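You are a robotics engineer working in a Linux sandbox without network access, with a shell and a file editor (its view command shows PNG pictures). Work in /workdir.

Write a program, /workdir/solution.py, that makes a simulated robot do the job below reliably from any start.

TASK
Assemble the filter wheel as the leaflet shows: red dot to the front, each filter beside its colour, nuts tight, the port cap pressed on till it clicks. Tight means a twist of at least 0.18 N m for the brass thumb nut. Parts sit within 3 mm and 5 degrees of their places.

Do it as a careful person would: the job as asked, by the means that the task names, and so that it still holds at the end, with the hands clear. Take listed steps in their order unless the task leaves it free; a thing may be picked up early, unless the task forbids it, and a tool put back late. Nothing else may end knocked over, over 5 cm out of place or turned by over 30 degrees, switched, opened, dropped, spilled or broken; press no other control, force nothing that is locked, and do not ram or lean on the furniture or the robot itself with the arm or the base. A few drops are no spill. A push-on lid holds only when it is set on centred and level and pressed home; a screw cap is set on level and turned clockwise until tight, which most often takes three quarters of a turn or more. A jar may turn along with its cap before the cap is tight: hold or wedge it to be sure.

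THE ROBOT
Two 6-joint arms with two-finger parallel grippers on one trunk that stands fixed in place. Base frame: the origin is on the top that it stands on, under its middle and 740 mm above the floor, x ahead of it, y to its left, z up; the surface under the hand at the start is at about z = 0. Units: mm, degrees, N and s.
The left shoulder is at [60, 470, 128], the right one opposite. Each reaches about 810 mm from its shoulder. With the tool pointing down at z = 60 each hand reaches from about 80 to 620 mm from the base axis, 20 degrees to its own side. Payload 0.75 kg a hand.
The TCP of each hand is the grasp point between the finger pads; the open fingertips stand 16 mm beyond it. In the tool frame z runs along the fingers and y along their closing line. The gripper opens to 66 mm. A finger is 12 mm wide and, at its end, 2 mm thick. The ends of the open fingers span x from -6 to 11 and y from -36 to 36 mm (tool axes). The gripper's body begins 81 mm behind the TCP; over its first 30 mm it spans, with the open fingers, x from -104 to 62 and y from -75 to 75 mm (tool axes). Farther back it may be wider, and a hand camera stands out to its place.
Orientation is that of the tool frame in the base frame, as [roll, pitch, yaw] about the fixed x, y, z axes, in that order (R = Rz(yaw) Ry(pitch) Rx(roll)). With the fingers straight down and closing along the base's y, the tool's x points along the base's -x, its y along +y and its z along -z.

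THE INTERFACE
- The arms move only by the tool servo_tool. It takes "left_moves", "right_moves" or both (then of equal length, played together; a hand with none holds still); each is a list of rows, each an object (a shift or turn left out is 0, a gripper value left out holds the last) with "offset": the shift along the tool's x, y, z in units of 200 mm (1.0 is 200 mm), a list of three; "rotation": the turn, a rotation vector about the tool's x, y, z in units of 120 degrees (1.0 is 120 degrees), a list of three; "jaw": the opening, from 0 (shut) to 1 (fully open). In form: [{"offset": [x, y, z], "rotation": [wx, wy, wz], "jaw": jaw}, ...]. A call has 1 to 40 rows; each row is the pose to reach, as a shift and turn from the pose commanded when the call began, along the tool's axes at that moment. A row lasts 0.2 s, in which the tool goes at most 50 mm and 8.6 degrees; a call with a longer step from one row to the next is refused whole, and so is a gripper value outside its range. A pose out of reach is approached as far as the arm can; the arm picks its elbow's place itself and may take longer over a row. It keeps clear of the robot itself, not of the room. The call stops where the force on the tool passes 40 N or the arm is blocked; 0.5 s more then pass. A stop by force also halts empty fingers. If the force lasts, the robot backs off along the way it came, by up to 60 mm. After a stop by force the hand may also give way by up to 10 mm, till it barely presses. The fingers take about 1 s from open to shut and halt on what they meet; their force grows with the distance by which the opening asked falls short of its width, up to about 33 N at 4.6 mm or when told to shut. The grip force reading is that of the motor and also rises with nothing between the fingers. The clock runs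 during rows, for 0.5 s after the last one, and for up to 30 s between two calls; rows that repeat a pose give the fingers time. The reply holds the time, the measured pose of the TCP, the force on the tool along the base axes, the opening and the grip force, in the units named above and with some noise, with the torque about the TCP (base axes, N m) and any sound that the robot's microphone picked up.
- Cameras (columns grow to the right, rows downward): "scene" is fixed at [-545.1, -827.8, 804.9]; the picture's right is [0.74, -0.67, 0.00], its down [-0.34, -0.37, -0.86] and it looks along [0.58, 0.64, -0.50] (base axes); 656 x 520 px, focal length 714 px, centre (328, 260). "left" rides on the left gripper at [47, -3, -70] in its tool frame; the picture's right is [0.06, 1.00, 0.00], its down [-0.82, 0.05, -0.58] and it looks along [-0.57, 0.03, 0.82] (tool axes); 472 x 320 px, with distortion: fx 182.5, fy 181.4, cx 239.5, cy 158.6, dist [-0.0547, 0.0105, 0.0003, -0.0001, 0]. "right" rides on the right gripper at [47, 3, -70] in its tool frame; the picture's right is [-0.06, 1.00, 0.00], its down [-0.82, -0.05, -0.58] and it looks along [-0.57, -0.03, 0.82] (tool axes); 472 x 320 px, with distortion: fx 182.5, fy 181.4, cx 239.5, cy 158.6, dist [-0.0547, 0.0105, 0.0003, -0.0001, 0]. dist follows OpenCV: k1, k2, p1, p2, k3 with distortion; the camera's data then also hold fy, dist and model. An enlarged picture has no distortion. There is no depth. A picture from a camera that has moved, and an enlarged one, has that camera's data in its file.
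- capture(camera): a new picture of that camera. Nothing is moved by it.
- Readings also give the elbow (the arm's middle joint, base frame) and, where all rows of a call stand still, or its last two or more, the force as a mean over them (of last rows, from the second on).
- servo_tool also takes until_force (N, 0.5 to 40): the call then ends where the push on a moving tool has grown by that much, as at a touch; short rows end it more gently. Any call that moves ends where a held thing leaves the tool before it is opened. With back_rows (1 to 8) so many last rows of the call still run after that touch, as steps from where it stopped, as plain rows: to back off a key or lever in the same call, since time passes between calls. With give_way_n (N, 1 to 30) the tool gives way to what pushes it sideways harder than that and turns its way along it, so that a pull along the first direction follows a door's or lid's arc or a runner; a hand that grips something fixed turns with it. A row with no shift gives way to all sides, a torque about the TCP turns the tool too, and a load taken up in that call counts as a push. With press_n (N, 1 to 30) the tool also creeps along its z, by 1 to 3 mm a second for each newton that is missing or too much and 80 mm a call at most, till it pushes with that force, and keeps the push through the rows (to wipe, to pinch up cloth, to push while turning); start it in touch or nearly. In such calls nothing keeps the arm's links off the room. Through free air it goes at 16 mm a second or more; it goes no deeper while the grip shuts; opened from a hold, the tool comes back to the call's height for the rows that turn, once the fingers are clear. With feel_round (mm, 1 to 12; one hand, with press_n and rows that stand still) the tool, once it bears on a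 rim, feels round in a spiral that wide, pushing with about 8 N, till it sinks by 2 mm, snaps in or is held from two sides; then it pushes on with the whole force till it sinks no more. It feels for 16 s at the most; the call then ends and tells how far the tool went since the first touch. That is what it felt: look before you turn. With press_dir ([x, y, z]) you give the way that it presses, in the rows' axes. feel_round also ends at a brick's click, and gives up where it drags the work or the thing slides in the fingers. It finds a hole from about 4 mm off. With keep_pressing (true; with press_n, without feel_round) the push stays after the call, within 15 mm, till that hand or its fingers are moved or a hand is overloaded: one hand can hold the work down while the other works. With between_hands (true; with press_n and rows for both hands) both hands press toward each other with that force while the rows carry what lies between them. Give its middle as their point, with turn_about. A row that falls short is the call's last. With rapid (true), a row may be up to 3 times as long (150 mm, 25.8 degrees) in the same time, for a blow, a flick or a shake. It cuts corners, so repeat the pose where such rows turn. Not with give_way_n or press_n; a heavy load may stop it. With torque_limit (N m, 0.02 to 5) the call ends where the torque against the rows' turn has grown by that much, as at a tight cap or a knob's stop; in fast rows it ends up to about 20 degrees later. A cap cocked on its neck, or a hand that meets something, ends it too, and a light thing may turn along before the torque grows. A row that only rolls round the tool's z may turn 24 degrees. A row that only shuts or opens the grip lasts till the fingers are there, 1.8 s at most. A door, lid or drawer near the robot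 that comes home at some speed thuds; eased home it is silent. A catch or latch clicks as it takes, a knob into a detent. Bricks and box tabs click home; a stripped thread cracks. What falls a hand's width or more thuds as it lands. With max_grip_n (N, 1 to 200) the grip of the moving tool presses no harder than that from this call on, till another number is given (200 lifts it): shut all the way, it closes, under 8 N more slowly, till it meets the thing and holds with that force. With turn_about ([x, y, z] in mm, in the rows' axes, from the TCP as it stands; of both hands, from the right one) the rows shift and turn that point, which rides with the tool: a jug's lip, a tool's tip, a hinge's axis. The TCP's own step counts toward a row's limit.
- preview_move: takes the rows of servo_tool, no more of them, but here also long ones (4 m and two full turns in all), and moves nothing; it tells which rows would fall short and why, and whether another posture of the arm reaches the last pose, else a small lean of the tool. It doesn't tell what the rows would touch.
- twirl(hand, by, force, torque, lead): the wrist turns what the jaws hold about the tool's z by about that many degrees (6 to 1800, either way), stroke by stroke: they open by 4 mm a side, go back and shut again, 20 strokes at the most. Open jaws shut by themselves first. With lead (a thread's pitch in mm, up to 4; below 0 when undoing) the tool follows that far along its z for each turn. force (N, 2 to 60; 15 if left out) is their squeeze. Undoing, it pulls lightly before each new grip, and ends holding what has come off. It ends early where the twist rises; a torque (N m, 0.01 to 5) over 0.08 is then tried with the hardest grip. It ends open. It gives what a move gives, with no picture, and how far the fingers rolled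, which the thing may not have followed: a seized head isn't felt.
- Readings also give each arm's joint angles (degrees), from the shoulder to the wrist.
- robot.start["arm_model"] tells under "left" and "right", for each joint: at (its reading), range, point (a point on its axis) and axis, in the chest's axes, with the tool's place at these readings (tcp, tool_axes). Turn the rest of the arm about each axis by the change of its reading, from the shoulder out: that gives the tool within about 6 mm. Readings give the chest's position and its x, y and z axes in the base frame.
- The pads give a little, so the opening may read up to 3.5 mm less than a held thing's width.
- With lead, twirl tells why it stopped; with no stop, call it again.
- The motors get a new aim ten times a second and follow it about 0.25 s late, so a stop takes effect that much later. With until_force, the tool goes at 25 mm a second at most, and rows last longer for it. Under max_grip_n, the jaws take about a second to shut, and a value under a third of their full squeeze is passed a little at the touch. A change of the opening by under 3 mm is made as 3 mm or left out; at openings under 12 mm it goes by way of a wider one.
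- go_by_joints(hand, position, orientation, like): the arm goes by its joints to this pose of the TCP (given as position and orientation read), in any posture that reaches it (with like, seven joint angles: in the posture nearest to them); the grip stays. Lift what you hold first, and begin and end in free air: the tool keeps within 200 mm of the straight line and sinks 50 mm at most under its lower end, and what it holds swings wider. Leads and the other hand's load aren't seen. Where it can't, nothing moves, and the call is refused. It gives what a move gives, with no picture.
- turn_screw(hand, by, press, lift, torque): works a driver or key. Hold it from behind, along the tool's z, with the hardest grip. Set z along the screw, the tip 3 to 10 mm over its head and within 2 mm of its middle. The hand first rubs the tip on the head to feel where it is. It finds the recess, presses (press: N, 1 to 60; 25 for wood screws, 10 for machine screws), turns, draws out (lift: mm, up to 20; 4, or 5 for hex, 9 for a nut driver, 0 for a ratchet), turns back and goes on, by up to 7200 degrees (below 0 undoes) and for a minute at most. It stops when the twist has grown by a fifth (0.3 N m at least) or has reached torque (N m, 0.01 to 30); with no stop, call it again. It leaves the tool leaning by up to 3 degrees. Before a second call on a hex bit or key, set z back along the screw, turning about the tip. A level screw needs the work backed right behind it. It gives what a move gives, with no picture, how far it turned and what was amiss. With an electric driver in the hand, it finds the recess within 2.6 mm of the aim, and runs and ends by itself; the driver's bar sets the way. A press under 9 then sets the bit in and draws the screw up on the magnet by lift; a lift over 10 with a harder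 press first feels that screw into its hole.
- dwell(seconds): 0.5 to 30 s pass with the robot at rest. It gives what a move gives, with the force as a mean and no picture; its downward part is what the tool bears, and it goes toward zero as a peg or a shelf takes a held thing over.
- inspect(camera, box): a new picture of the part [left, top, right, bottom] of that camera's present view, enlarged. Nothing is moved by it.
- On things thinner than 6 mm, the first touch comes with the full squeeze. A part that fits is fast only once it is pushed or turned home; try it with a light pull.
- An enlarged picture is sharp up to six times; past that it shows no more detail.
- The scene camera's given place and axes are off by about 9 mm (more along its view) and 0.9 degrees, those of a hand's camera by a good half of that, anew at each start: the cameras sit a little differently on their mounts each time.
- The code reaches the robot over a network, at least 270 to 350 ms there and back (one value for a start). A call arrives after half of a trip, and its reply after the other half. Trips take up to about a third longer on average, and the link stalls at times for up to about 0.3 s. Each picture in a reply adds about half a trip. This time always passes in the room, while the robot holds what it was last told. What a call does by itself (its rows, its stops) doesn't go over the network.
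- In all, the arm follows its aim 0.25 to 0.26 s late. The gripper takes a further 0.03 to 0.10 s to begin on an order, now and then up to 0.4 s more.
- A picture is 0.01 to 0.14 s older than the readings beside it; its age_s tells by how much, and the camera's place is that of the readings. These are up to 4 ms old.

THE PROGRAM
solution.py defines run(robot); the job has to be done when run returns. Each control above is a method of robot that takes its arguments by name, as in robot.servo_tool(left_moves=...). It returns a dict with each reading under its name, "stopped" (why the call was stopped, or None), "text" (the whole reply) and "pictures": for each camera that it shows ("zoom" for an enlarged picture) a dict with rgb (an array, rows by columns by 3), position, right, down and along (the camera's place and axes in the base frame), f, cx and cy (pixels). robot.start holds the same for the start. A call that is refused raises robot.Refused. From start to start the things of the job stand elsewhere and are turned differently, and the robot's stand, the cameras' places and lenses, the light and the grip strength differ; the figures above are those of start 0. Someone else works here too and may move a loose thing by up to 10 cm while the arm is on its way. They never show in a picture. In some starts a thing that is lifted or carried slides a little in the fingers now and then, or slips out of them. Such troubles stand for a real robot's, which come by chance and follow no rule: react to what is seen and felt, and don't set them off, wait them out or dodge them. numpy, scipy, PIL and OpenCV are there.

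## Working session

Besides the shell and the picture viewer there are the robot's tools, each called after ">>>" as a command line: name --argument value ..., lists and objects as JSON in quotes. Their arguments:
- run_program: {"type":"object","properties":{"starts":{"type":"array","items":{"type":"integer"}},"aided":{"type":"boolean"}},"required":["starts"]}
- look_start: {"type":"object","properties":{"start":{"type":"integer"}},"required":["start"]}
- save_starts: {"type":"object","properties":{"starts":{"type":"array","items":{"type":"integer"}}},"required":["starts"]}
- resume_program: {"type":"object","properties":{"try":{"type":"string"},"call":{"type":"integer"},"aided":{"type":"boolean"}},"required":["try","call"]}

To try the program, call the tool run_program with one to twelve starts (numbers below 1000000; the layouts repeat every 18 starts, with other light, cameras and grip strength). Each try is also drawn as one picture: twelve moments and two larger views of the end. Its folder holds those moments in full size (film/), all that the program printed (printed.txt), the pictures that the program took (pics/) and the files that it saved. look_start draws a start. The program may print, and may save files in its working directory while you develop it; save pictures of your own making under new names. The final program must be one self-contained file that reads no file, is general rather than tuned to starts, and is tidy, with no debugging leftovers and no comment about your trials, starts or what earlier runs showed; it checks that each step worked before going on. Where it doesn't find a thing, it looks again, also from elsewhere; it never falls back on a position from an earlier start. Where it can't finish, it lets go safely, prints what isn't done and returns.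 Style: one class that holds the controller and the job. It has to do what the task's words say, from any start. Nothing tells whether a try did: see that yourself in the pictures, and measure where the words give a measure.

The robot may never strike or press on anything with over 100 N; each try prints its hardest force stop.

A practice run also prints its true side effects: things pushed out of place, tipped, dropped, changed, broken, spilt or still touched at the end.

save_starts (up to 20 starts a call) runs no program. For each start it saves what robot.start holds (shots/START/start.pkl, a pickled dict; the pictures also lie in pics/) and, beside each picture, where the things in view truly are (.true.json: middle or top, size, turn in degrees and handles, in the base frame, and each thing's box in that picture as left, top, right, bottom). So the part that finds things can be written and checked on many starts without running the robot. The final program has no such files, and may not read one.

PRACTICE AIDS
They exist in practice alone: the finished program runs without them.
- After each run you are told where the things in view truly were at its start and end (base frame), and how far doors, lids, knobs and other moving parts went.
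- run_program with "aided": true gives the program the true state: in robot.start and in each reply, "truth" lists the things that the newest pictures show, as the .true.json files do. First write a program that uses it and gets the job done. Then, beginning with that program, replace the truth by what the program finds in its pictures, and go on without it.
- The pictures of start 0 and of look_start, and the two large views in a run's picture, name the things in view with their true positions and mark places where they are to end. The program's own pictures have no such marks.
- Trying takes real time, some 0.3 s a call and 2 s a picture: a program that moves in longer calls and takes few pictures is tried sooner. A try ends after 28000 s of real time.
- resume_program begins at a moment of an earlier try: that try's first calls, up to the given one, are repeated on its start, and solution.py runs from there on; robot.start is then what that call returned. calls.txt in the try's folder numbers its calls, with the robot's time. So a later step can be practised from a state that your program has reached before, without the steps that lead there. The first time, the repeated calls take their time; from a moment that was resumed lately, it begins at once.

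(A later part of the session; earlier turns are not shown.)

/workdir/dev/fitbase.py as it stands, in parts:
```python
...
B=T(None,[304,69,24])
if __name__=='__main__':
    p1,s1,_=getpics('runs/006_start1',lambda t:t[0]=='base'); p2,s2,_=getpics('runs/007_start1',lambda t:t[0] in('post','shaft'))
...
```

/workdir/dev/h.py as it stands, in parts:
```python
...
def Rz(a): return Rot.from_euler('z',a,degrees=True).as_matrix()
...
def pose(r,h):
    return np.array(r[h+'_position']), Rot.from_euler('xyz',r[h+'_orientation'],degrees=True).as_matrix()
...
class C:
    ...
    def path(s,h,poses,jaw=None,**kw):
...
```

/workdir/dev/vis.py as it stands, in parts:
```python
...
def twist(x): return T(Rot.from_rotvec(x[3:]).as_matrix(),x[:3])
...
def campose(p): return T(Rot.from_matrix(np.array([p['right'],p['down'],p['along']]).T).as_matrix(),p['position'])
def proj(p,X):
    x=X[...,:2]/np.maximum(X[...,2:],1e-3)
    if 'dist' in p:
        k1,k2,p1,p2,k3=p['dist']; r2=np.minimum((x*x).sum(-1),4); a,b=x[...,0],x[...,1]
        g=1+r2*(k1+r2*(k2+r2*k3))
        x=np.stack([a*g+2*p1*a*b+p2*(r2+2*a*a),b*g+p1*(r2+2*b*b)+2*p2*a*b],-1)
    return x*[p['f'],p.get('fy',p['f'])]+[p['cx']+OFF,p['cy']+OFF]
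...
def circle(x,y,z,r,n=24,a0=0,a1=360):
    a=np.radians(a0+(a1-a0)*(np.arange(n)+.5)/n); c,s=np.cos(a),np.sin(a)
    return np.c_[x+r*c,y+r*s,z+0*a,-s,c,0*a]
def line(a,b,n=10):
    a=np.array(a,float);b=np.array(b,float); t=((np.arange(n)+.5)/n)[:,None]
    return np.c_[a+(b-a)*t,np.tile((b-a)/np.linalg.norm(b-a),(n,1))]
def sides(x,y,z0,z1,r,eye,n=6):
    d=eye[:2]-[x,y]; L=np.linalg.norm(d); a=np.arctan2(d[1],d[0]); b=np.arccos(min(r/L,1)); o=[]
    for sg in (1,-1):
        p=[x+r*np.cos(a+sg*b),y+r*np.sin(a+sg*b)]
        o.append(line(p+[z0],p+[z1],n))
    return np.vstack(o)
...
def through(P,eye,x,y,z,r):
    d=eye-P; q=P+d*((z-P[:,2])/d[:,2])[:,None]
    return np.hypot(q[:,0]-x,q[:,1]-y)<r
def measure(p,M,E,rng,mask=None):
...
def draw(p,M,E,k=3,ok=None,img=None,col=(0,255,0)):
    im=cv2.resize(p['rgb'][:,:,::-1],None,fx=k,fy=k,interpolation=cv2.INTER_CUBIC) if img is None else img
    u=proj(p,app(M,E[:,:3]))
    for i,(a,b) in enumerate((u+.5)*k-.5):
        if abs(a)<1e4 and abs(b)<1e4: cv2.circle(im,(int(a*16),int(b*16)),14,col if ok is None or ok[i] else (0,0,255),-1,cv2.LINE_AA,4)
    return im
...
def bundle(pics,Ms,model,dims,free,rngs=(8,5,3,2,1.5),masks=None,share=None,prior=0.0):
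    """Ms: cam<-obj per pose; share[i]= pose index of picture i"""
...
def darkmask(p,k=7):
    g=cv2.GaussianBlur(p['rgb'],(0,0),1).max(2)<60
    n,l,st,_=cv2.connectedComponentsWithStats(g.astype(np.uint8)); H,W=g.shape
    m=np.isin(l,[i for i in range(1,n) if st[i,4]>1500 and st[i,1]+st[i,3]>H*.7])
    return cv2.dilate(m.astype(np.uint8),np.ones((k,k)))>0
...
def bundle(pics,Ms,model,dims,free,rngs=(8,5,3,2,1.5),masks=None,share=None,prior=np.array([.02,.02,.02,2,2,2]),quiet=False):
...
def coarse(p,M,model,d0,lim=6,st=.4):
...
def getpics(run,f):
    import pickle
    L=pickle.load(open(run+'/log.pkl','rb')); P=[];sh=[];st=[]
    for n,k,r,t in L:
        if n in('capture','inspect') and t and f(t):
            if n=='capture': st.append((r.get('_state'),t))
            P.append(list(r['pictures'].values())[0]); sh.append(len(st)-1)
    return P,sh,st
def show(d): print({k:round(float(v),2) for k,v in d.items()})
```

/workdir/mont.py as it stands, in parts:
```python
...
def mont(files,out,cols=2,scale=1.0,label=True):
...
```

View /tmp/a.png

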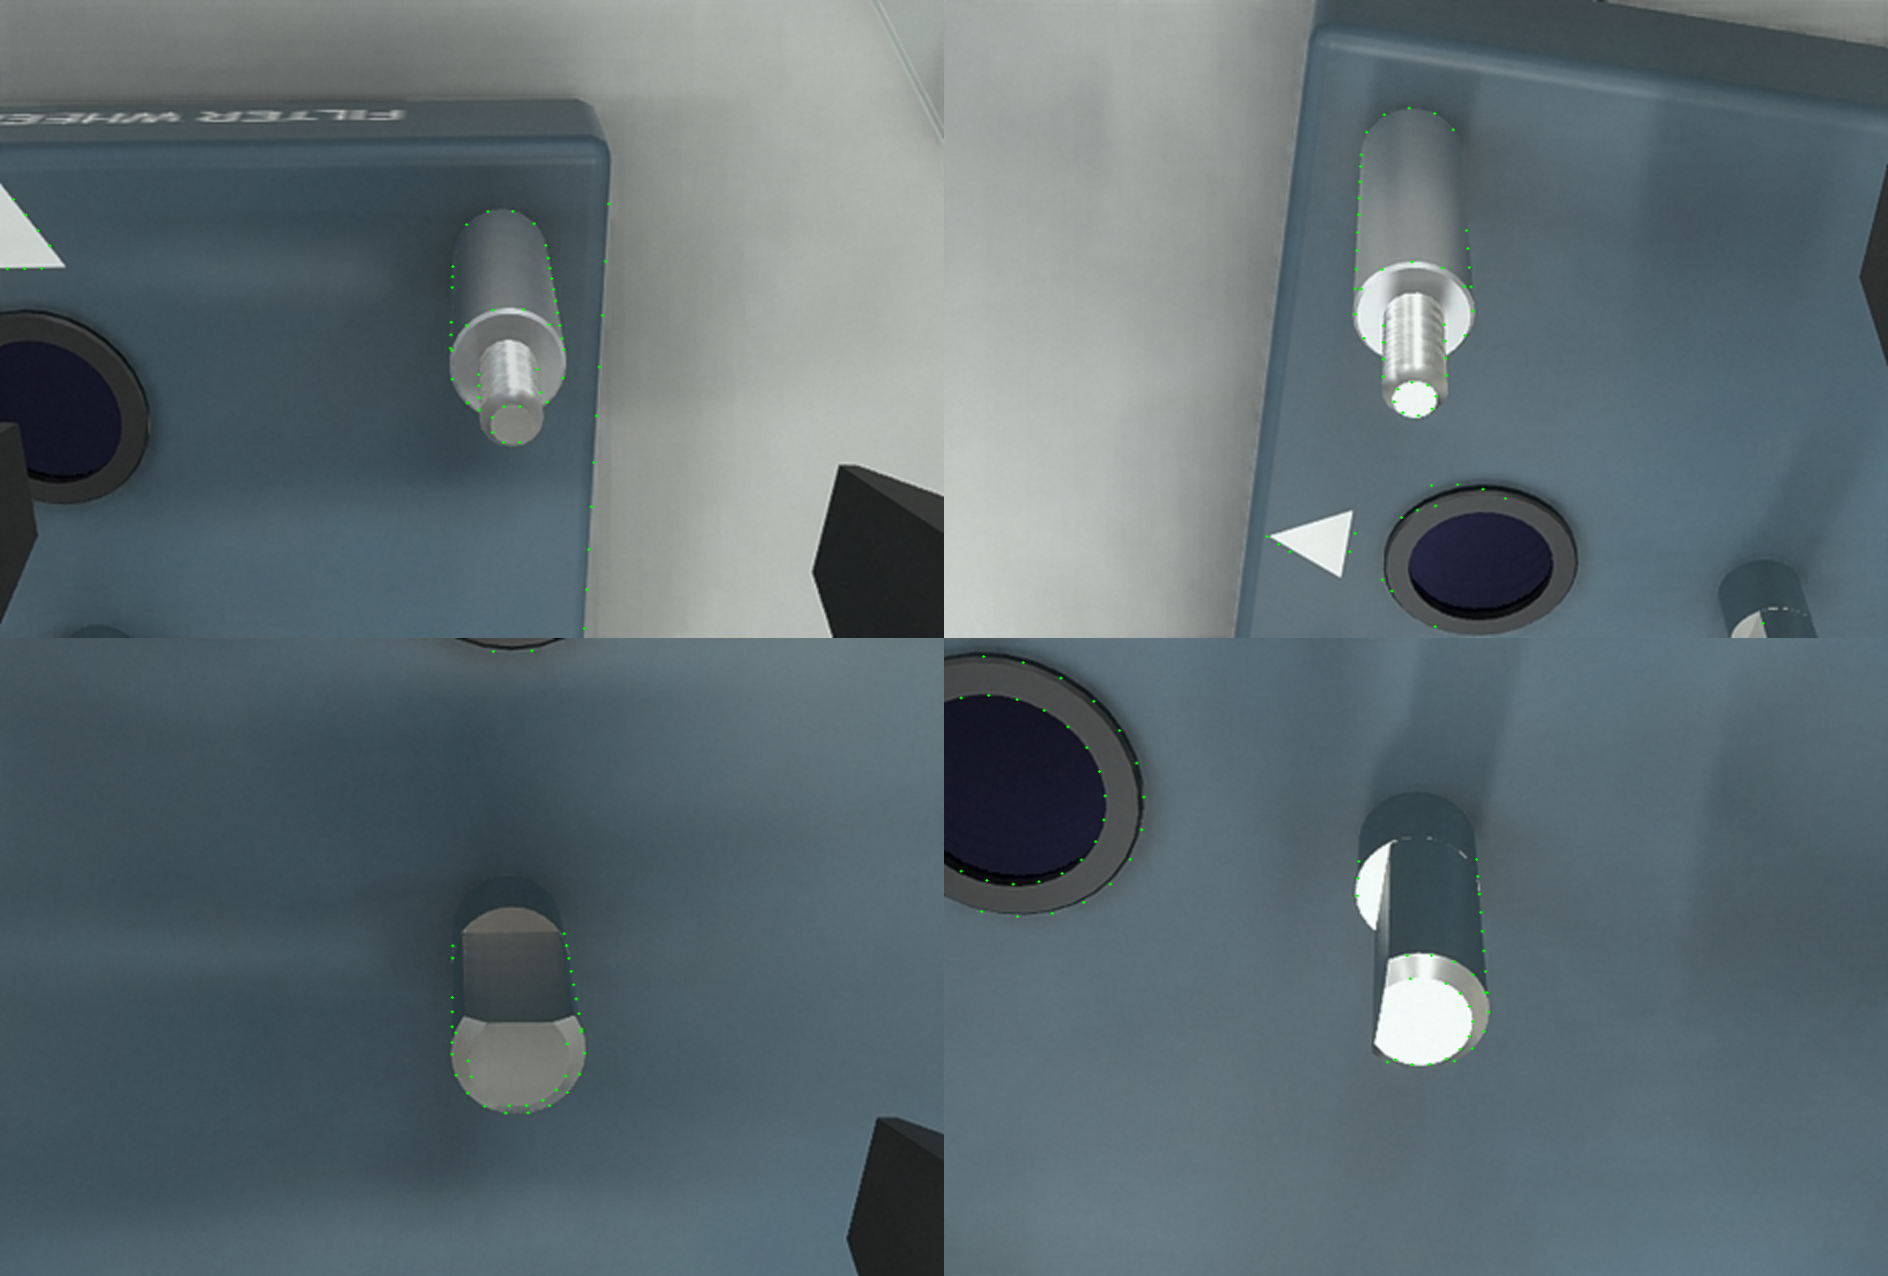

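```bash
cd /workdir; cat > dev/play.py <<'E'
import sys; sys.path[:0]=['dev','.']
from fitbase import *
d1={'xf': -74.05, 'xb': 77.86, 'hy': 74.0, 'ez': -2.06, 'pr': 13.8, 'pi': 10.04, 'px': -41.07, 'pz': 1.32, 't0': -71.26, 't1': -60.06, 'tw': 6.51, 'fx': -60.68, 'fy': 60.66, 'bx': 66.49, 'r': 5.84, 'sr': 2.95, 'tr': 1.93, 'h1': 34.27, 'h2': 48.62, 'ar': 5.84, 'at': 4.42, 'ah': 31.98}
d1={k:v*62/60.67 for k,v in d1.items()}
p1,s1,st1=getpics('runs/006_start1',lambda t:t[0]=='base'); p2,s2,st=getpics('runs/007_start1',lambda t:t[0] in('play',)); p3,s3,st3=getpics('runs/007_start1',lambda t:t[0] in('post','shaft'))
pics=p1[::2]+p2+p3[::2]
B=T(Rz(3.6),[304,69,24])
Ms=[coarse(p,inv(campose(p))@B,model,d1,4) for p in pics]
masks=[darkmask(p) for p in pics]
Ms,d,obs=bundle(pics,Ms,model,d1,[],masks=masks,rngs=(8,5,3,2))
n=len(p1)//2
allp=pics+p1[1::2]+p3[1::2]; sh=list(range(len(pics)))+list(range(n))+list(range(n+24,n+28))
Ms,d,obs=bundle(allp,Ms,model,d1,[k for k in d1 if k!='fy'],masks=[darkmask(p) for p in allp],share=sh,rngs=(3,2,1.5,1.5)); show(d)
L=pickle.load(open('runs/007_start1/log.pkl','rb')); K=Kin(L[0][2]['arm_model']['left'])
r0=L[0][2]; X=inv(T(*pose(r0,'left')[::-1]))@campose(r0['pictures']['left']); print(X)
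Q=[]
for p in pics:
    F=campose(p)@inv(X); yaw=np.degrees(np.arctan2(-F[1,0],-F[0,0])); Q.append(K.ik(F[:3,3],F[:3,:3],np.radians([60,15,80,0,85,60+yaw])))
pickle.dump((Ms,Q,X,K),open('/tmp/play.pkl','wb'))
E
python3 dev/play.py; cat > dev/play2.py <<'E'
import sys; sys.path[:0]=['dev','.']
from fitbase import *
Ms,Q,X,K=pickle.load(open('/tmp/play.pkl','rb'))
def res(x,full=False):
    B=T(Rz(x[2]),[304+x[0],69+x[1],24+x[15]]); r=[]
    for M,q in zip(Ms,Q):
        p,R,_=K.fk(q+np.radians(x[3:9])); F=T(R,p); G=B@inv(M)@inv(X@twist(x[9:15]*[1,1,1,.01745,.01745,.01745]))
        if full: r.append(np.r_[G[:3,3]-p,np.degrees(K.ik(G[:3,3],G[:3,:3],q)-q)-x[3:9]])
        else: r.append(np.r_[G[:3,3]-p,Rot.from_matrix(G[:3,:3]@R.T).as_rotvec(degrees=True)*3])
    return np.array(r) if full else np.r_[np.ravel(r),x*[.02,.02,.05,.1,.1,.1,.1,.1,.1,.05,.05,.05,.5,.5,.5,.5]]
s=least_squares(res,np.zeros(16),loss='soft_l1'); print(s.x); print(res(s.x,True))
E
python3 dev/play2.py
```

```text
n 9396 mad 0.213
n 11534 mad 0.199
{'xf': -75.8, 'xb': 79.36, 'hy': 75.51, 'ez': -1.93, 'pr': 14.1, 'pi': 10.21, 'px': -42.17, 'pz': 1.26, 't0': -73.0, 't1': -61.53, 'tw': 6.66, 'fx': -62.18, 'fy': 61.99, 'bx': 67.73, 'r': 5.94, 'sr': 2.98, 'tr': 1.92, 'h1': 34.91, 'h2': 49.65, 'ar': 5.67, 'at': 4.58, 'ah': 32.19}
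[[  0.06  -0.82  -0.57  47.01]
 [  1.     0.05   0.04  -3.18]
 [ -0.    -0.57   0.82 -69.16]
 [  0.     0.     0.     1.  ]]
[-1.31  6.34 -0.39  0.61 -0.47  0.39 -0.95 -0.34 -3.16  3.18 -0.99 -2.25  0.62 -0.16  0.    0.18]
[[ 0.13  0.07 -0.18 -0.01 -0.    0.04 -0.03 -0.05  0.06]
 [ 0.03  0.16 -0.07 -0.03 -0.03  0.05  0.05 -0.04 -0.04]
 [-0.17  0.16 -0.01 -0.   -0.07  0.11  0.02 -0.08  0.01]
 [ 0.11 -0.06 -0.24 -0.03  0.11 -0.12  0.05  0.13 -0.04]
 [ 0.02  0.14 -0.39 -0.02  0.01  0.06  0.03 -0.05 -0.  ]
 [ 0.1   0.11 -0.17 -0.02 -0.04  0.09  0.   -0.1   0.01]
 [-0.08 -0.07 -0.38  0.02 -0.01  0.09 -0.03 -0.12  0.03]
 [-0.04 -0.12  0.22  0.04  0.02 -0.07 -0.06  0.06  0.06]
 [ 0.02  0.    0.14 -0.03  0.04 -0.09  0.06  0.11 -0.03]
 [ 0.13  0.18 -0.21 -0.03 -0.06  0.13  0.   -0.15  0.01]
 [ 0.02  0.15  0.15 -0.05 -0.04  0.03  0.09 -0.   -0.06]
 [ 0.01 -0.06  0.09  0.   -0.   -0.01  0.    0.   -0.02]
 [-0.03 -0.22 -0.07 -0.    0.04 -0.04  0.04  0.   -0.02]
 [-0.24 -0.01 -0.02  0.06 -0.02  0.04 -0.07 -0.02  0.08]
 [-0.01 -0.21  0.21  0.01  0.07 -0.15  0.02  0.14 -0.  ]
 [ 0.15 -0.09  0.09 -0.    0.04 -0.08 -0.02  0.07 -0.04]
 [-0.07  0.15  0.18 -0.   -0.08  0.09 -0.   -0.07 -0.  ]
 [ 0.06  0.26  0.01 -0.01 -0.    0.   -0.04  0.06  0.  ]
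 [ 0.1   0.24  0.24 -0.05 -0.05  0.02  0.07  0.02 -0.07]
 [-0.04 -0.03  0.1   0.03 -0.02  0.01 -0.06 -0.02  0.06]
 [ 0.13 -0.01  0.34 -0.    0.01 -0.08 -0.03  0.09 -0.  ]
 [-0.08 -0.15  0.05  0.03  0.02 -0.04 -0.03  0.03  0.05]
 [-0.02 -0.29  0.12  0.03  0.1  -0.17 -0.02  0.16  0.02]
 [ 0.17 -0.29  0.08  0.    0.09 -0.15 -0.01  0.11  0.  ]
 [-0.08 -0.14  0.25 -0.    0.02 -0.08  0.05  0.08  0.  ]
 [-0.07  0.07 -0.03 -0.   -0.03  0.06  0.02 -0.05 -0.01]
 [ 0.06 -0.07  0.14 -0.03  0.05 -0.1   0.05  0.1  -0.04]
 [ 0.02 -0.06 -0.08  0.01  0.06 -0.08 -0.02  0.09  0.03]
 [-0.17 -0.06 -0.05  0.06 -0.01  0.02 -0.09 -0.02  0.09]
 [ 0.18  0.1   0.14 -0.03 -0.02  0.    0.   -0.   -0.03]
 [-0.06 -0.12  0.41  0.   -0.01 -0.06  0.02  0.06  0.  ]
 [-0.08  0.27 -0.16 -0.01 -0.09  0.15 -0.   -0.15 -0.1 ]
 [ 0.28 -0.12 -0.31 -0.04  0.    0.06  0.02 -0.17 -0.08]
 [-0.38  0.23 -0.23  0.03 -0.1   0.21 -0.02 -0.16  0.05]
 [-0.13 -0.12 -0.45  0.03  0.03  0.05 -0.01 -0.09 -0.04]]
```

```bash
cd /workdir; cat > dev/fitparts.py <<'E'
import sys; sys.path[:0]=['dev','.']
from fitbase import *
Ms,Q,X,K=pickle.load(open('/tmp/play.pkl','rb'))
x=np.array([-1.31,6.34,-0.39,0.61,-0.47,0.39,-0.95,-0.34,-3.16,3.18,-0.99,-2.25,0.62,-0.16,0.,0.18])
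X2=X@twist(x[9:15]*[1,1,1,.01745,.01745,.01745])
def truecam(st):
    q=K.ik(*pose(st,'left'),np.radians(np.array(st['left_joint angles'])[J])); p,R,_=K.fk(q+np.radians(x[3:9])); return T(R,p)@X2
run='runs/007_start1'
def wheel(d,eye):
    z=d['z']; E=[circle(0,0,z,d['R'],64),circle(0,0,z-d['th'],d['R'],64),circle(0,0,d['hz'],d['hr'],24),line([d['t0'],0,d['hz']],[d['t1'],d['tw'],d['hz']],5)[1:-1],line([d['t0'],0,d['hz']],[d['t1'],-d['tw'],d['hz']],5)[1:-1],line([d['t1'],d['tw'],d['hz']],[d['t1'],-d['tw'],d['hz']],5)[1:-1],circle(0,0,d['hz'],d['br'],12,-120,120),line([d['fl'],-4,d['hz']],[d['fl'],4,d['hz']],4)]
    V=[np.ones(len(e),bool) for e in E]; V[1]=~hid(E[1][:,:3],eye,[(0,0,z-d['th'],z,d['R'])])
    for k in range(8):
        c,s=-np.cos(k*np.pi/4),-np.sin(k*np.pi/4)
        e=[circle(d['dR']*c,d['dR']*s,z,d['dr'],10),circle(d['dR']*c,d['dR']*s,z,d['di'],10),circle(42*c,42*s,z,d['pr'],24),circle(42*c,42*s,z-d['ld'],d['lr'],24),circle(42*c,42*s,z-d['ld'],d['wr'],24),circle(42*c,42*s,z-d['cd'],d['wr'],24)]
        E+=e; V+=[np.ones(10,bool),np.ones(10,bool)&(k<7),np.ones(24,bool)&(k>0)]+[through(f[:,:3],eye,42*c,42*s,z,d['pr']-.8)&(k>0) for f in e[3:]]
    E=np.vstack(E); return E,np.concatenate(V)&~hid(E[:,:3],eye,[(0,0,z,d['hz'],d['hr'])])
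dw=dict(z=8,R=58.5,th=7,hz=22,hr=13,t0=-12,t1=-5,tw=3.5,br=6.3,fl=-3.8,dR=21.6,dr=4.9,di=4.2,pr=13.7,ld=6,lr=10.5,wr=12.8,cd=1)
def cover(d,eye):
    z=d['z'];E=[line([-74,-70,z],[-74,70,z],12),line([78,-70,z],[78,70,z],12),line([-70,74,z],[70,74,z],12),line([-70,-74,z],[70,-74,z],12)]
    E+=[circle(0,0,d['kz'],d['kr']),sides(0,0,z+6,d['kz']-1,d['kr'],eye),circle(0,0,d['kb'],d['kr']),circle(-42,0,d['pz'],d['pr']),circle(-42,0,d['pz'],d['pi']),circle(-42,0,d['fz'],d['fr']),circle(-42,0,d['fz0'],d['fr'])]
    cy=[(0,0,d['kb'],d['kz'],d['kr']),(-42,0,0,d['pz'],d['pr']),(-42,0,d['fz0'],d['fz'],d['fr'])]
    for x,y in ((-62,62),(-62,-62),(d['bx'],0)):
        E+=[circle(x,y,d['ez'],d['er'],16),circle(x,y,d['ez0'],d['er'],16),circle(x,y,d['ez'],d['ei'],12)]; cy+=[(x,y,d['ez0'],d['ez'],d['er'])]
    E=np.vstack(E); return E,~hid(E[:,:3],eye,cy)
dc=dict(z=4,kz=26,kr=15,kb=8,pz=16,pr=14,pi=11,fz=7,fr=17,fz0=4,bx=68,ez=4.5,ez0=0.5,er=7.5,ei=3.5)
def rnd(d,eye):
    E=[circle(0,0,d['h'],d['r'],48),circle(0,0,0,d['r'],48),sides(0,0,1,d['h']-1,d['r'],eye,8)]
    if 'ri' in d: E.append(circle(0,0,d['h'],d['ri'],24))
    E=np.vstack(E); return E,~hid(E[:,:3],eye,[(0,0,0,d['h'],d['r'])])
if __name__=='__main__':
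  ims=[]
  P,sh,st=getpics(run,lambda t:t[0]=='wheel'); W=T(Rz(222),[248,-110,0]); idx=[sh.index(i) for i in range(5)]
  for a in (-9,-6,-3,0,3,6):
    W=T(Rz(222+a),[248,-110,0]); Ms=[coarse(P[i],inv(campose(P[i]))@W,wheel,dw,5) for i in idx]; mk=[darkmask(p)&False for p in P]
    Ms,d,obs=bundle([P[i] for i in idx],Ms,wheel,dw,[],rngs=(5,3,2))
    if a==-9 or sum(o[2].sum() for o in obs)>best[0]: best=(sum(o[2].sum() for o in obs),Ms)
  Ms,d,obs=bundle(P,best[1],wheel,dw,[k for k in dw if k!='z'],share=sh,rngs=(3,2,2,1.5,1.5)); show(d)
  for i in (4,11): ims.append(draw(P[i],Ms[sh[i]],wheel(d,obs[i][3])[0][obs[i][2]],2))
  print([np.round((campose(P[i])@M)[:3,3],1) for i,M in zip(idx,Ms)])
  P,sh,st=getpics(run,lambda t:t[0]=='cover'); W=T(Rz(127),[139,219.5,0])
  Ms=[coarse(P[2*i],inv(truecam(s[0]))@W,cover,dc,2,.2) for i,s in enumerate(st)]
  Ms,d,obs=bundle(P,Ms,cover,dc,[],share=sh,rngs=(3,2),masks=[darkmask(p) for p in P])
  Ms,d,obs=bundle(P,Ms,cover,dc,[k for k in dc if k!='kz'],share=sh,rngs=(3,2,2,1.5,1.5),masks=[darkmask(p) for p in P]); show(d)
  for i in (1,3): ims.append(draw(P[i],Ms[sh[i]],cover(d,obs[i][3])[0][obs[i][2]],2))
  print([np.round((truecam(s[0])@M)[:3,3],1) for s,M in zip(st,Ms)])
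  for name,pos,d0 in (('nut',[350,283,0],dict(r=12.7,h=14,ri=3.2)),('cap',[356,346,0],dict(r=17,h=12)),('cell',[436,169,0],dict(r=12.5,h=15,ri=10))):
    P,sh,st=getpics(run,lambda t:t[0]==name); P=P[1::2]
    Ms=[coarse(P[i],inv(truecam(s[0]))@T(None,pos),rnd,d0,3,.2) for i,s in enumerate(st)]
    Ms,d,obs=bundle(P,Ms,rnd,d0,[k for k in d0 if k!='r'],rngs=(3,2,2,1.5),prior=np.array([.02,.02,.02,20,20,20])); show(d)
    print([(np.round((truecam(s[0])@M)[:3,3],1),np.round((truecam(s[0])@M)[:3,2],3)) for s,M in zip(st,Ms)])
  mont(ims,'/tmp/a.png',2)
E
time python3 dev/fitparts.py
```

```text
n 2706 mad 1.317
n 3163 mad 1.203
n 3386 mad 1.158
n 3559 mad 1.087
n 3595 mad 1.018
n 3593 mad 1.077
n 7694 mad 0.528
{'z': 8.0, 'R': 58.3, 'th': 8.01, 'hz': 22.79, 'hr': 12.61, 't0': -12.89, 't1': -6.16, 'tw': 3.88, 'br': 6.05, 'fl': -3.54, 'dR': 21.45, 'dr': 5.15, 'di': 4.23, 'pr': 13.79, 'ld': 5.23, 'lr': 10.34, 'wr': 12.96, 'cd': 1.36}
[array([ 260.4, -123.3,    3. ]), array([ 263.7, -118.6,   -4.7]), array([ 258.3, -114.1,   -3.1]), array([ 249.3, -114.9,   -4.6]), array([ 257.5, -124.5,    5. ])]
n 879 mad 0.739
n 857 mad 0.29
{'z': 8.15, 'kz': 26.0, 'kr': 15.74, 'kb': 9.71, 'pz': 19.87, 'pr': 13.36, 'pi': 10.35, 'fz': 9.4, 'fr': 16.41, 'fz0': 9.08, 'bx': 67.83, 'ez': 8.12, 'ez0': 5.01, 'er': 7.43, 'ei': 3.52}
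[array([137.7, 221.3,  -7.8]), array([138.5, 221.5,  -7.6])]
n 178 mad 0.463
{'r': 12.7, 'h': 12.57, 'ri': 3.38}
[(array([348.8, 283.1,  -0.6]), array([ 0.  , -0.02,  1.  ])), (array([349.1, 281.6,  -1.4]), array([-0.01,  0.01,  1.  ]))]
n 167 mad 0.216
{'r': 17.0, 'h': 10.75}
[(array([355.2, 346. ,  -3.4]), array([0., 0., 1.])), (array([355.1, 344.4,  -3.1]), array([-0.,  0.,  1.]))]
n 208 mad 0.291
{'r': 12.5, 'h': 13.9, 'ri': 10.02}
[(array([434.5, 169.3,   1. ]), array([-0.  , -0.01,  1.  ])), (array([435.4, 169. ,   1.3]), array([-0.01, -0.  ,  1.  ]))]
real	0m12.162s
user	0m11.582s
sys	0m0.277s
```

View /tmp/a.png

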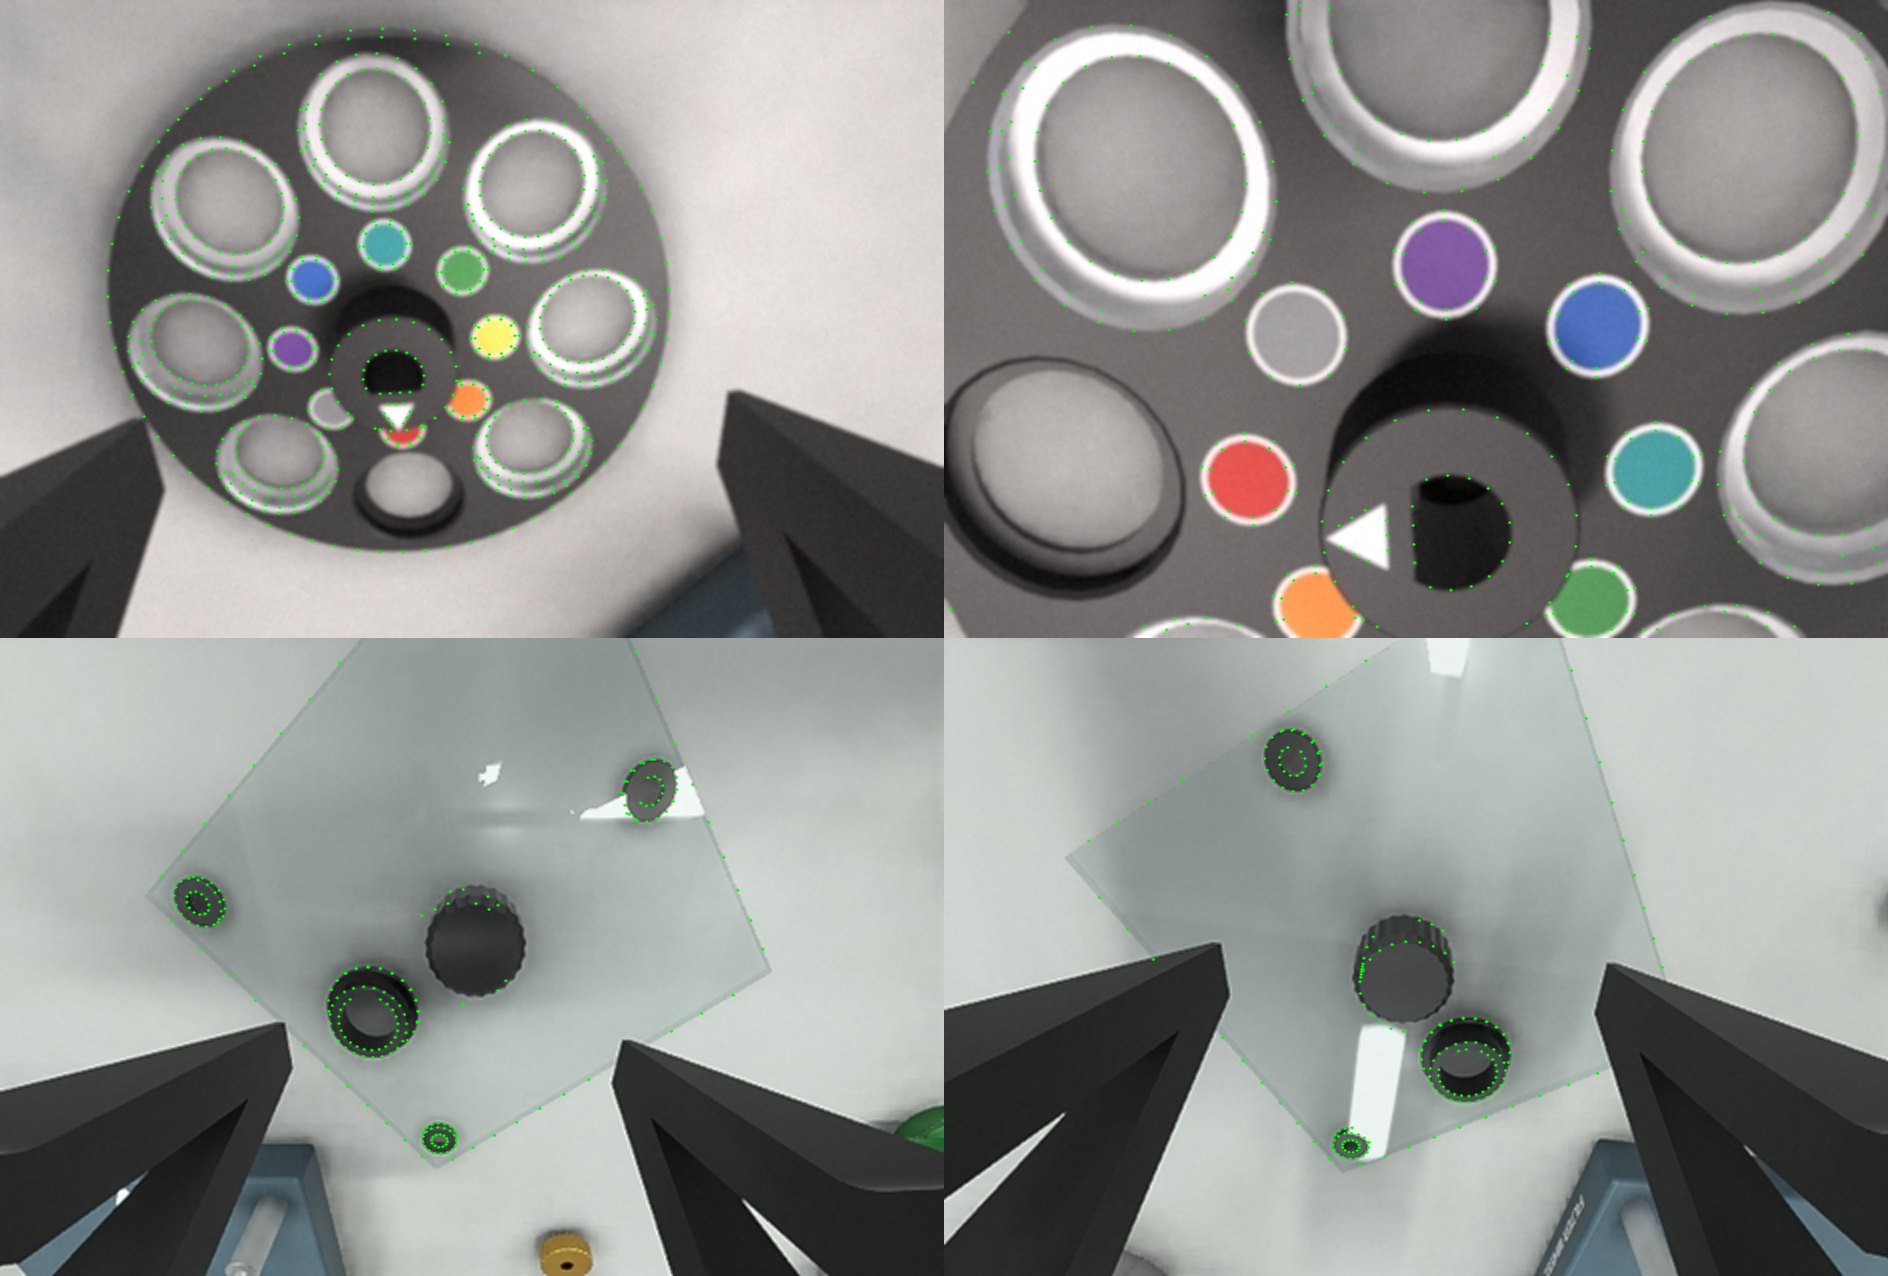

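```bash
cd /workdir; cat > dev/fitfing.py <<'E'
import sys; sys.path[:0]=['dev','.']
from fitparts import *
P,sh,st=getpics(run,lambda t:t[0]=='jaw')
gaps=[s[0]['left_finger_gap'] for s in st]; print(gaps,[s[0]['left_gripper_force'] for s in st])
def fing(d,eye,g):
    E=[]
    for s in (1,-1):
        f=lambda x,y,z:[x,s*(g/2+y),z]
        a=f(d['x1'],d['y1'],d['z1']); b=f(d['x2'],d['y2'],d['z2']); o=f(d['x1'],d['yo'],d['z1'])
        E+=[line(a,b,10)[1:-1],line(o,f(d['x3'],d['y3'],-20),24)[1:],line(b,f(d['x4'],d['y4'],-20),24)[1:],line(a,o,5)[1:-1]]
    E=np.vstack(E); return E,np.ones(len(E),bool)
d=dict(x1=5,y1=0,z1=16,x2=-4,y2=0,z2=16,yo=1.5,x3=10,y3=17,x4=-10,y4=0)
# manual corners in the three zooms: top-inner, top-outer, lower corner, point on outer edge, point on inner edge (left finger, right finger)
pts={1:[((41,70),(34,70),(50,119),(0,81),(0,272)),((402,88),(409,88),(389,134),(471,117),(441,319))],
     5:[((624-472,75),(617-472,75),(627-472,124),(0,134),(578-472,319)),((765-472,83),(772-472,84),(759-472,130),(471,164),(784-472,319))]}
def ray(p,u,v): return X2[:3,:3]@[(u+.5-p['cx'])/p['f'],(v+.5-p['cy'])/p['f'],1]
for k in range(3):
    A=[];b=[]
    for i,(L,R_) in pts.items():
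        for s,q in ((-1,L),(1,R_)):
            r=ray(P[i],*q[k]); r/=np.linalg.norm(r); N=np.eye(3)-np.outer(r,r); A.append(N@np.diag([1,s,1])); b.append(N@(X2[:3,3]-[0,s*gaps[sh[i]]/2,0]))
    x_,res_,_,_=np.linalg.lstsq(np.vstack(A),np.concatenate(b),rcond=None); print(k,x_,res_)
ims=[draw(P[i],inv(X2),fing(d,0,gaps[sh[i]])[0],2) for i in (0,4,1,5)]
mont(ims,'/tmp/a.png',2)
E
python3 dev/fitfing.py
```

```text
[66.1, 52.8, 39.9, 25.8, 12.9, 0.0] [0.0, 0.1, 0.0, 0.0, 0.1, 23.3]
0 [ 8.75  0.01 18.81] [0.12]
1 [ 8.71  1.3  18.8 ] [0.2]
2 [-1.43 -0.07 19.12] [0.33]
```

View /tmp/a.png

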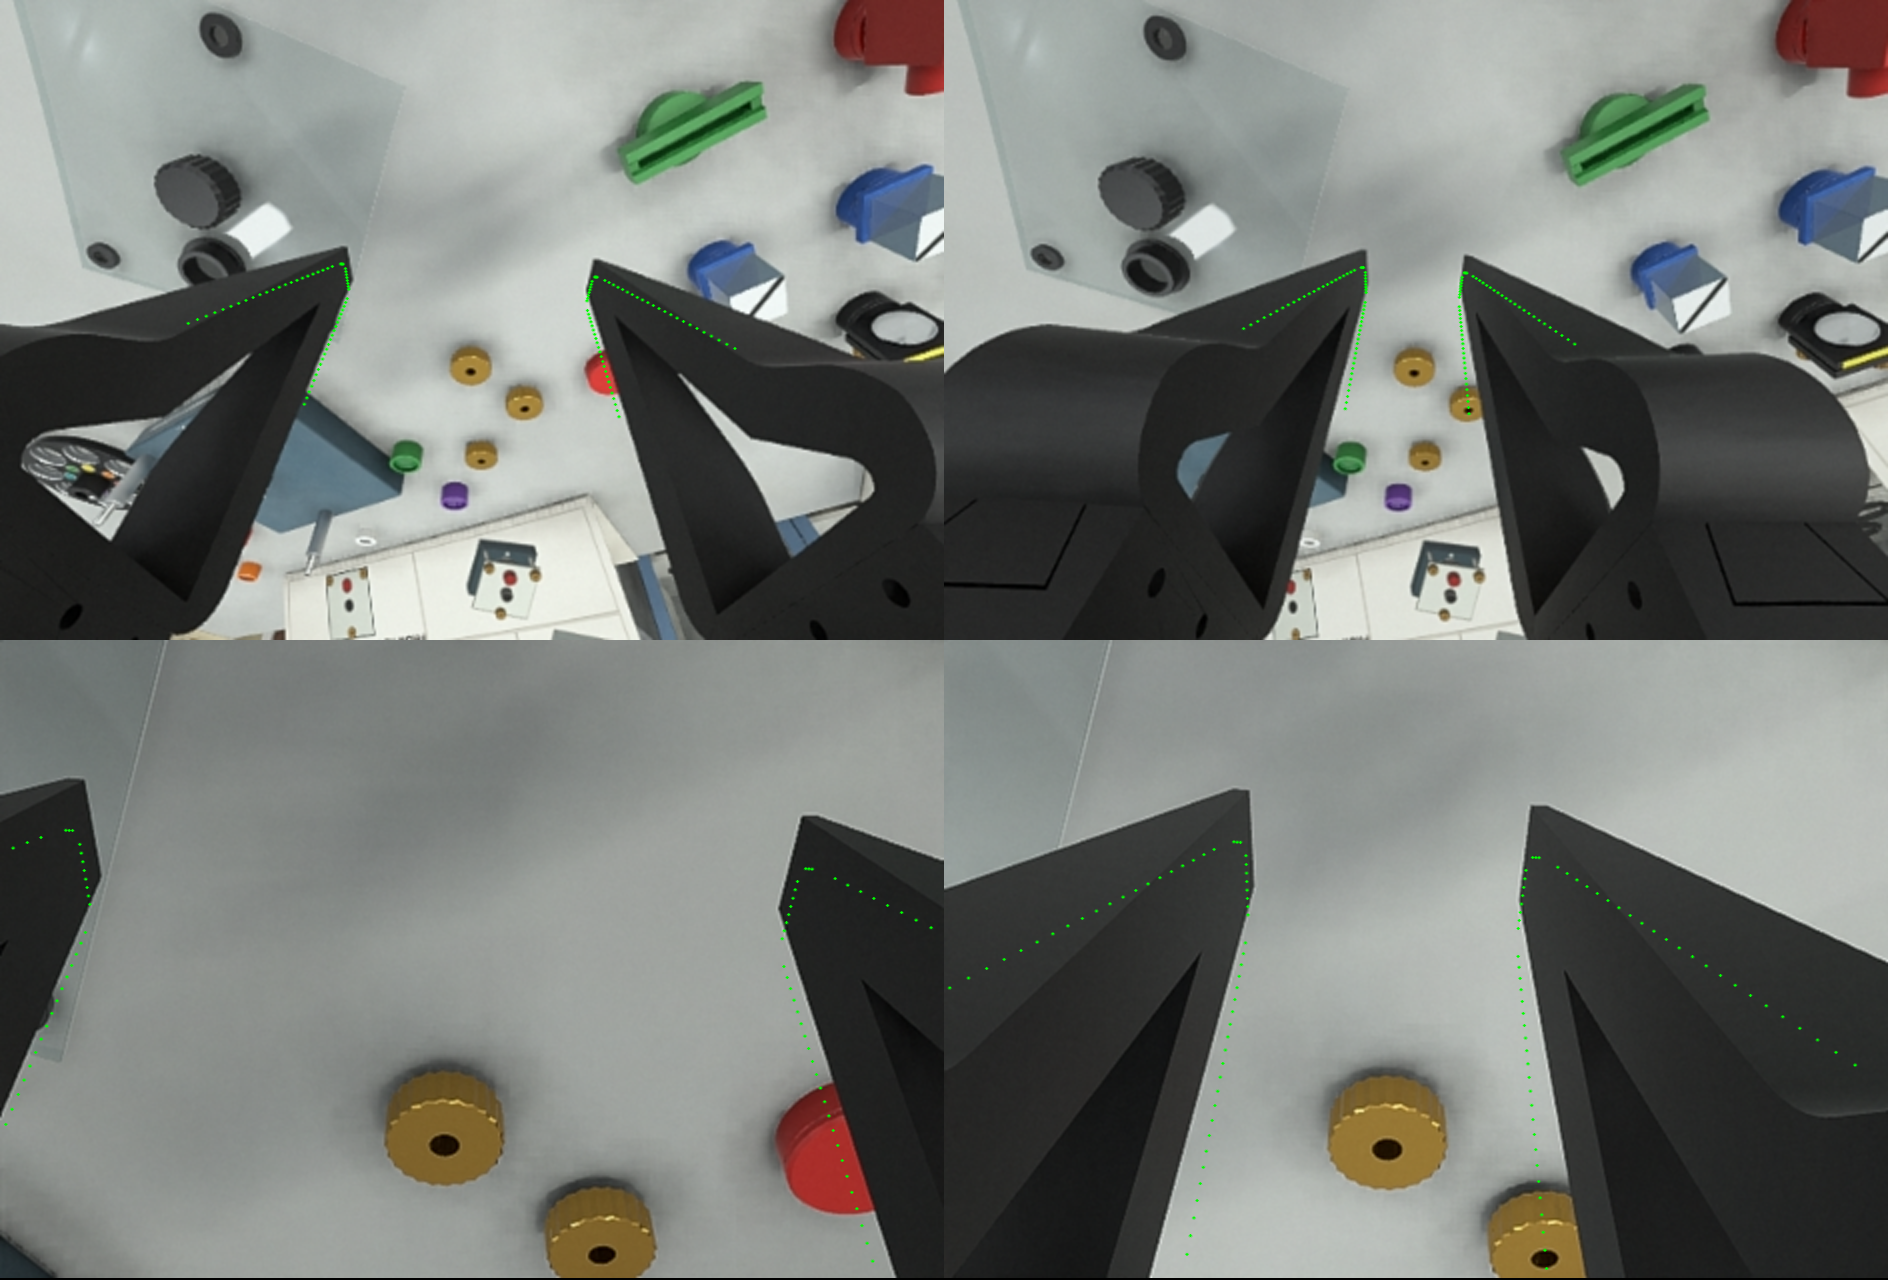

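```bash
cd /workdir; cat > dev/fitfing2.py <<'E'
import sys; sys.path[:0]=['dev','.']
from fitparts import *
P,sh,st=getpics(run,lambda t:t[0]=='jaw')
gaps=[s[0]['left_finger_gap'] for s in st]
X3=T(None,[0,0,-2.9])@X2; print(X3[:3,3])
def ray(p,u,v):
    if 'dist' in p:
        x=cv2.undistortPoints(np.array([[[u+.5,v+.5]]],float),np.array([[p['f'],0,p['cx']],[0,p['fy'],p['cy']],[0,0,1]]),p['dist'])[0,0]
    else: x=[(u+.5-p['cx'])/p['f'],(v+.5-p['cy'])/p['f']]
    return X3[:3,:3]@[x[0],x[1],1]
def tri(obs):
    A=[];b=[]
    for i,s,u,v in obs:
        r=ray(P[i],u,v); r/=np.linalg.norm(r); N=np.eye(3)-np.outer(r,r); A.append(N@np.diag([1,s,1])); b.append(N@(X3[:3,3]-[0,s*gaps[sh[i]]/2,0]))
    return np.linalg.lstsq(np.vstack(A),np.concatenate(b),rcond=None)[:2]
print('knee',tri([(0,-1,45,169),(0,1,427,180),(4,-1,(1140-944)/2,165),(4,1,(1680-944)/2,175)]))
print('innerbase',tri([(0,-1,110,305),(0,1,347,314),(4,-1,(1290-944)/2,305),(4,1,(1518-944)/2,314)]))
def fing(d,g):
    E=[]
    for s in (1,-1):
        f=lambda x,y,z:[x,s*(g/2+y),z]
        a=f(d['x1'],d['y1'],d['z1']); b=f(d['x2'],d['y1'],d['z1']); o=f(d['x1'],d['yo'],d['z1'])
        E+=[line(a,b,10)[1:-1],line(o,f(d['x3'],d['y3'],-10),24)[1:],line(b,f(d['x4'],d['y4'],-40),24)[1:],line(a,o,5)[2:-2]]
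    return np.vstack(E)
d=dict(x1=8.75,y1=0,z1=16,x2=-1.4,yo=1.3,x3=15,y3=15,x4=-10,y4=1.5)
M=inv(X3); use=[0,1,2,3,4,5,6]
for rng in (14,8,4,2,1.5,1.5):
    obs=[measure(P[i],M,fing(d,gaps[sh[i]]),rng if 'dist' in P[i] or rng<3 else rng*2) for i in use]
    ks=list(d)
    def res(x):
        dd=dict(zip(ks,x)); return np.concatenate([((proj(P[i],app(M,fing(dd,gaps[sh[i]])[:,:3]))-q)*n).sum(1)[ok] for i,(q,n,ok) in zip(use,obs)])
    s=least_squares(res,list(d.values()),loss='cauchy',f_scale=rng/4); d=dict(zip(ks,s.x)); print(len(s.fun),np.median(abs(s.fun)))
show(d)
for i,(q,n,ok) in zip(use,obs):
    r=((proj(P[i],app(M,fing(d,gaps[sh[i]])[:,:3]))-q)*n).sum(1); r[~ok]=np.nan
    print(i,gaps[sh[i]],np.array([np.nanmean(r[a+o:b+o]) for o in (0,55) for a,b in ((0,8),(8,31),(31,54))]))
E
python3 dev/fitfing2.py
```

```text
[ 49.29  -0.13 -73.34]
knee (array([ 14.33,  28.56, -30.36]), array([15.26]))
innerbase (array([-22.02,   4.99, -55.07]), array([6.82]))
704 0.48846913497619593
702 0.4908049907516029
698 0.4438435769402337
692 0.3715271272908829
680 0.3312061046383433
678 0.317592805068584
{'x1': 9.11, 'y1': -0.28, 'z1': 15.38, 'x2': -0.79, 'yo': 1.47, 'x3': 14.43, 'y3': 11.88, 'x4': -19.4, 'y4': 4.9}
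0 66.1 [-0.17 -0.09 -0.14 -0.6  -0.78 -1.21]
1 66.1 [ 0.08 -0.5  -0.12 -0.87 -1.01 -1.19]
2 52.8 [-0.49 -0.15 -0.61 -0.16 -0.54 -0.86]
3 39.9 [-0.46 -0.1  -0.76 -0.04 -0.42 -0.63]
4 25.8 [-0.72 -0.16 -1.12  0.12 -0.18 -0.2 ]
5 25.8 [-0.38 -0.79 -0.21  0.05 -0.19 -0.51]
6 12.9 [-0.69 -0.18 -0.95 -0.09 -0.06  0.03]
```

>>> save_starts --starts '[18,19,20,21,22,23,24,25,26,27,28,29,30,31,32,33,34,35,36,37]'

```text
shots/18: start.pkl, pics/000_scene.true.json, pics/000_right.true.json, pics/000_left.true.json
shots/19: start.pkl, pics/000_scene.true.json, pics/000_right.true.json, pics/000_left.true.json
shots/20: start.pkl, pics/000_scene.true.json, pics/000_right.true.json, pics/000_left.true.json
shots/21: start.pkl, pics/000_scene.true.json, pics/000_right.true.json, pics/000_left.true.json
shots/22: start.pkl, pics/000_scene.true.json, pics/000_right.true.json, pics/000_left.true.json
shots/23: start.pkl, pics/000_scene.true.json, pics/000_right.true.json, pics/000_left.true.json
shots/24: start.pkl, pics/000_scene.true.json, pics/000_right.true.json, pics/000_left.true.json
shots/25: start.pkl, pics/000_scene.true.json, pics/000_right.true.json, pics/000_left.true.json
shots/26: start.pkl, pics/000_scene.true.json, pics/000_right.true.json, pics/000_left.true.json
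shots/27: start.pkl, pics/000_scene.true.json, pics/000_right.true.json, pics/000_left.true.json
shots/28: start.pkl, pics/000_scene.true.json, pics/000_right.true.json, pics/000_left.true.json
shots/29: start.pkl, pics/000_scene.true.json, pics/000_right.true.json, pics/000_left.true.json
shots/30: start.pkl, pics/000_scene.true.json, pics/000_right.true.json, pics/000_left.true.json
shots/31: start.pkl, pics/000_scene.true.json, pics/000_right.true.json, pics/000_left.true.json
shots/32: start.pkl, pics/000_scene.true.json, pics/000_right.true.json, pics/000_left.true.json
shots/33: start.pkl, pics/000_scene.true.json, pics/000_right.true.json, pics/000_left.true.json
shots/34: start.pkl, pics/000_scene.true.json, pics/000_right.true.json, pics/000_left.true.json
shots/35: start.pkl, pics/000_scene.true.json, pics/000_right.true.json, pics/000_left.true.json
shots/36: start.pkl, pics/000_scene.true.json, pics/000_right.true.json, pics/000_left.true.json
shots/37: start.pkl, pics/000_scene.true.json, pics/000_right.true.json, pics/000_left.true.json
```

>>> save_starts --starts '[38,39,40,41,42,43,44,45,46,47,48,49,50,51,52,53]'

```text
shots/38: start.pkl, pics/000_scene.true.json, pics/000_right.true.json, pics/000_left.true.json
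shots/39: start.pkl, pics/000_scene.true.json, pics/000_right.true.json, pics/000_left.true.json
shots/40: start.pkl, pics/000_scene.true.json, pics/000_right.true.json, pics/000_left.true.json
shots/41: start.pkl, pics/000_scene.true.json, pics/000_right.true.json, pics/000_left.true.json
shots/42: start.pkl, pics/000_scene.true.json, pics/000_right.true.json, pics/000_left.true.json
shots/43: start.pkl, pics/000_scene.true.json, pics/000_right.true.json, pics/000_left.true.json
shots/44: start.pkl, pics/000_scene.true.json, pics/000_right.true.json, pics/000_left.true.json
shots/45: start.pkl, pics/000_scene.true.json, pics/000_right.true.json, pics/000_left.true.json
shots/46: start.pkl, pics/000_scene.true.json, pics/000_right.true.json, pics/000_left.true.json
shots/47: start.pkl, pics/000_scene.true.json, pics/000_right.true.json, pics/000_left.true.json
shots/48: start.pkl, pics/000_scene.true.json, pics/000_right.true.json, pics/000_left.true.json
shots/49: start.pkl, pics/000_scene.true.json, pics/000_right.true.json, pics/000_left.true.json
shots/50: start.pkl, pics/000_scene.true.json, pics/000_right.true.json, pics/000_left.true.json
shots/51: start.pkl, pics/000_scene.true.json, pics/000_right.true.json, pics/000_left.true.json
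shots/52: start.pkl, pics/000_scene.true.json, pics/000_right.true.json, pics/000_left.true.json
shots/53: start.pkl, pics/000_scene.true.json, pics/000_right.true.json, pics/000_left.true.json
```

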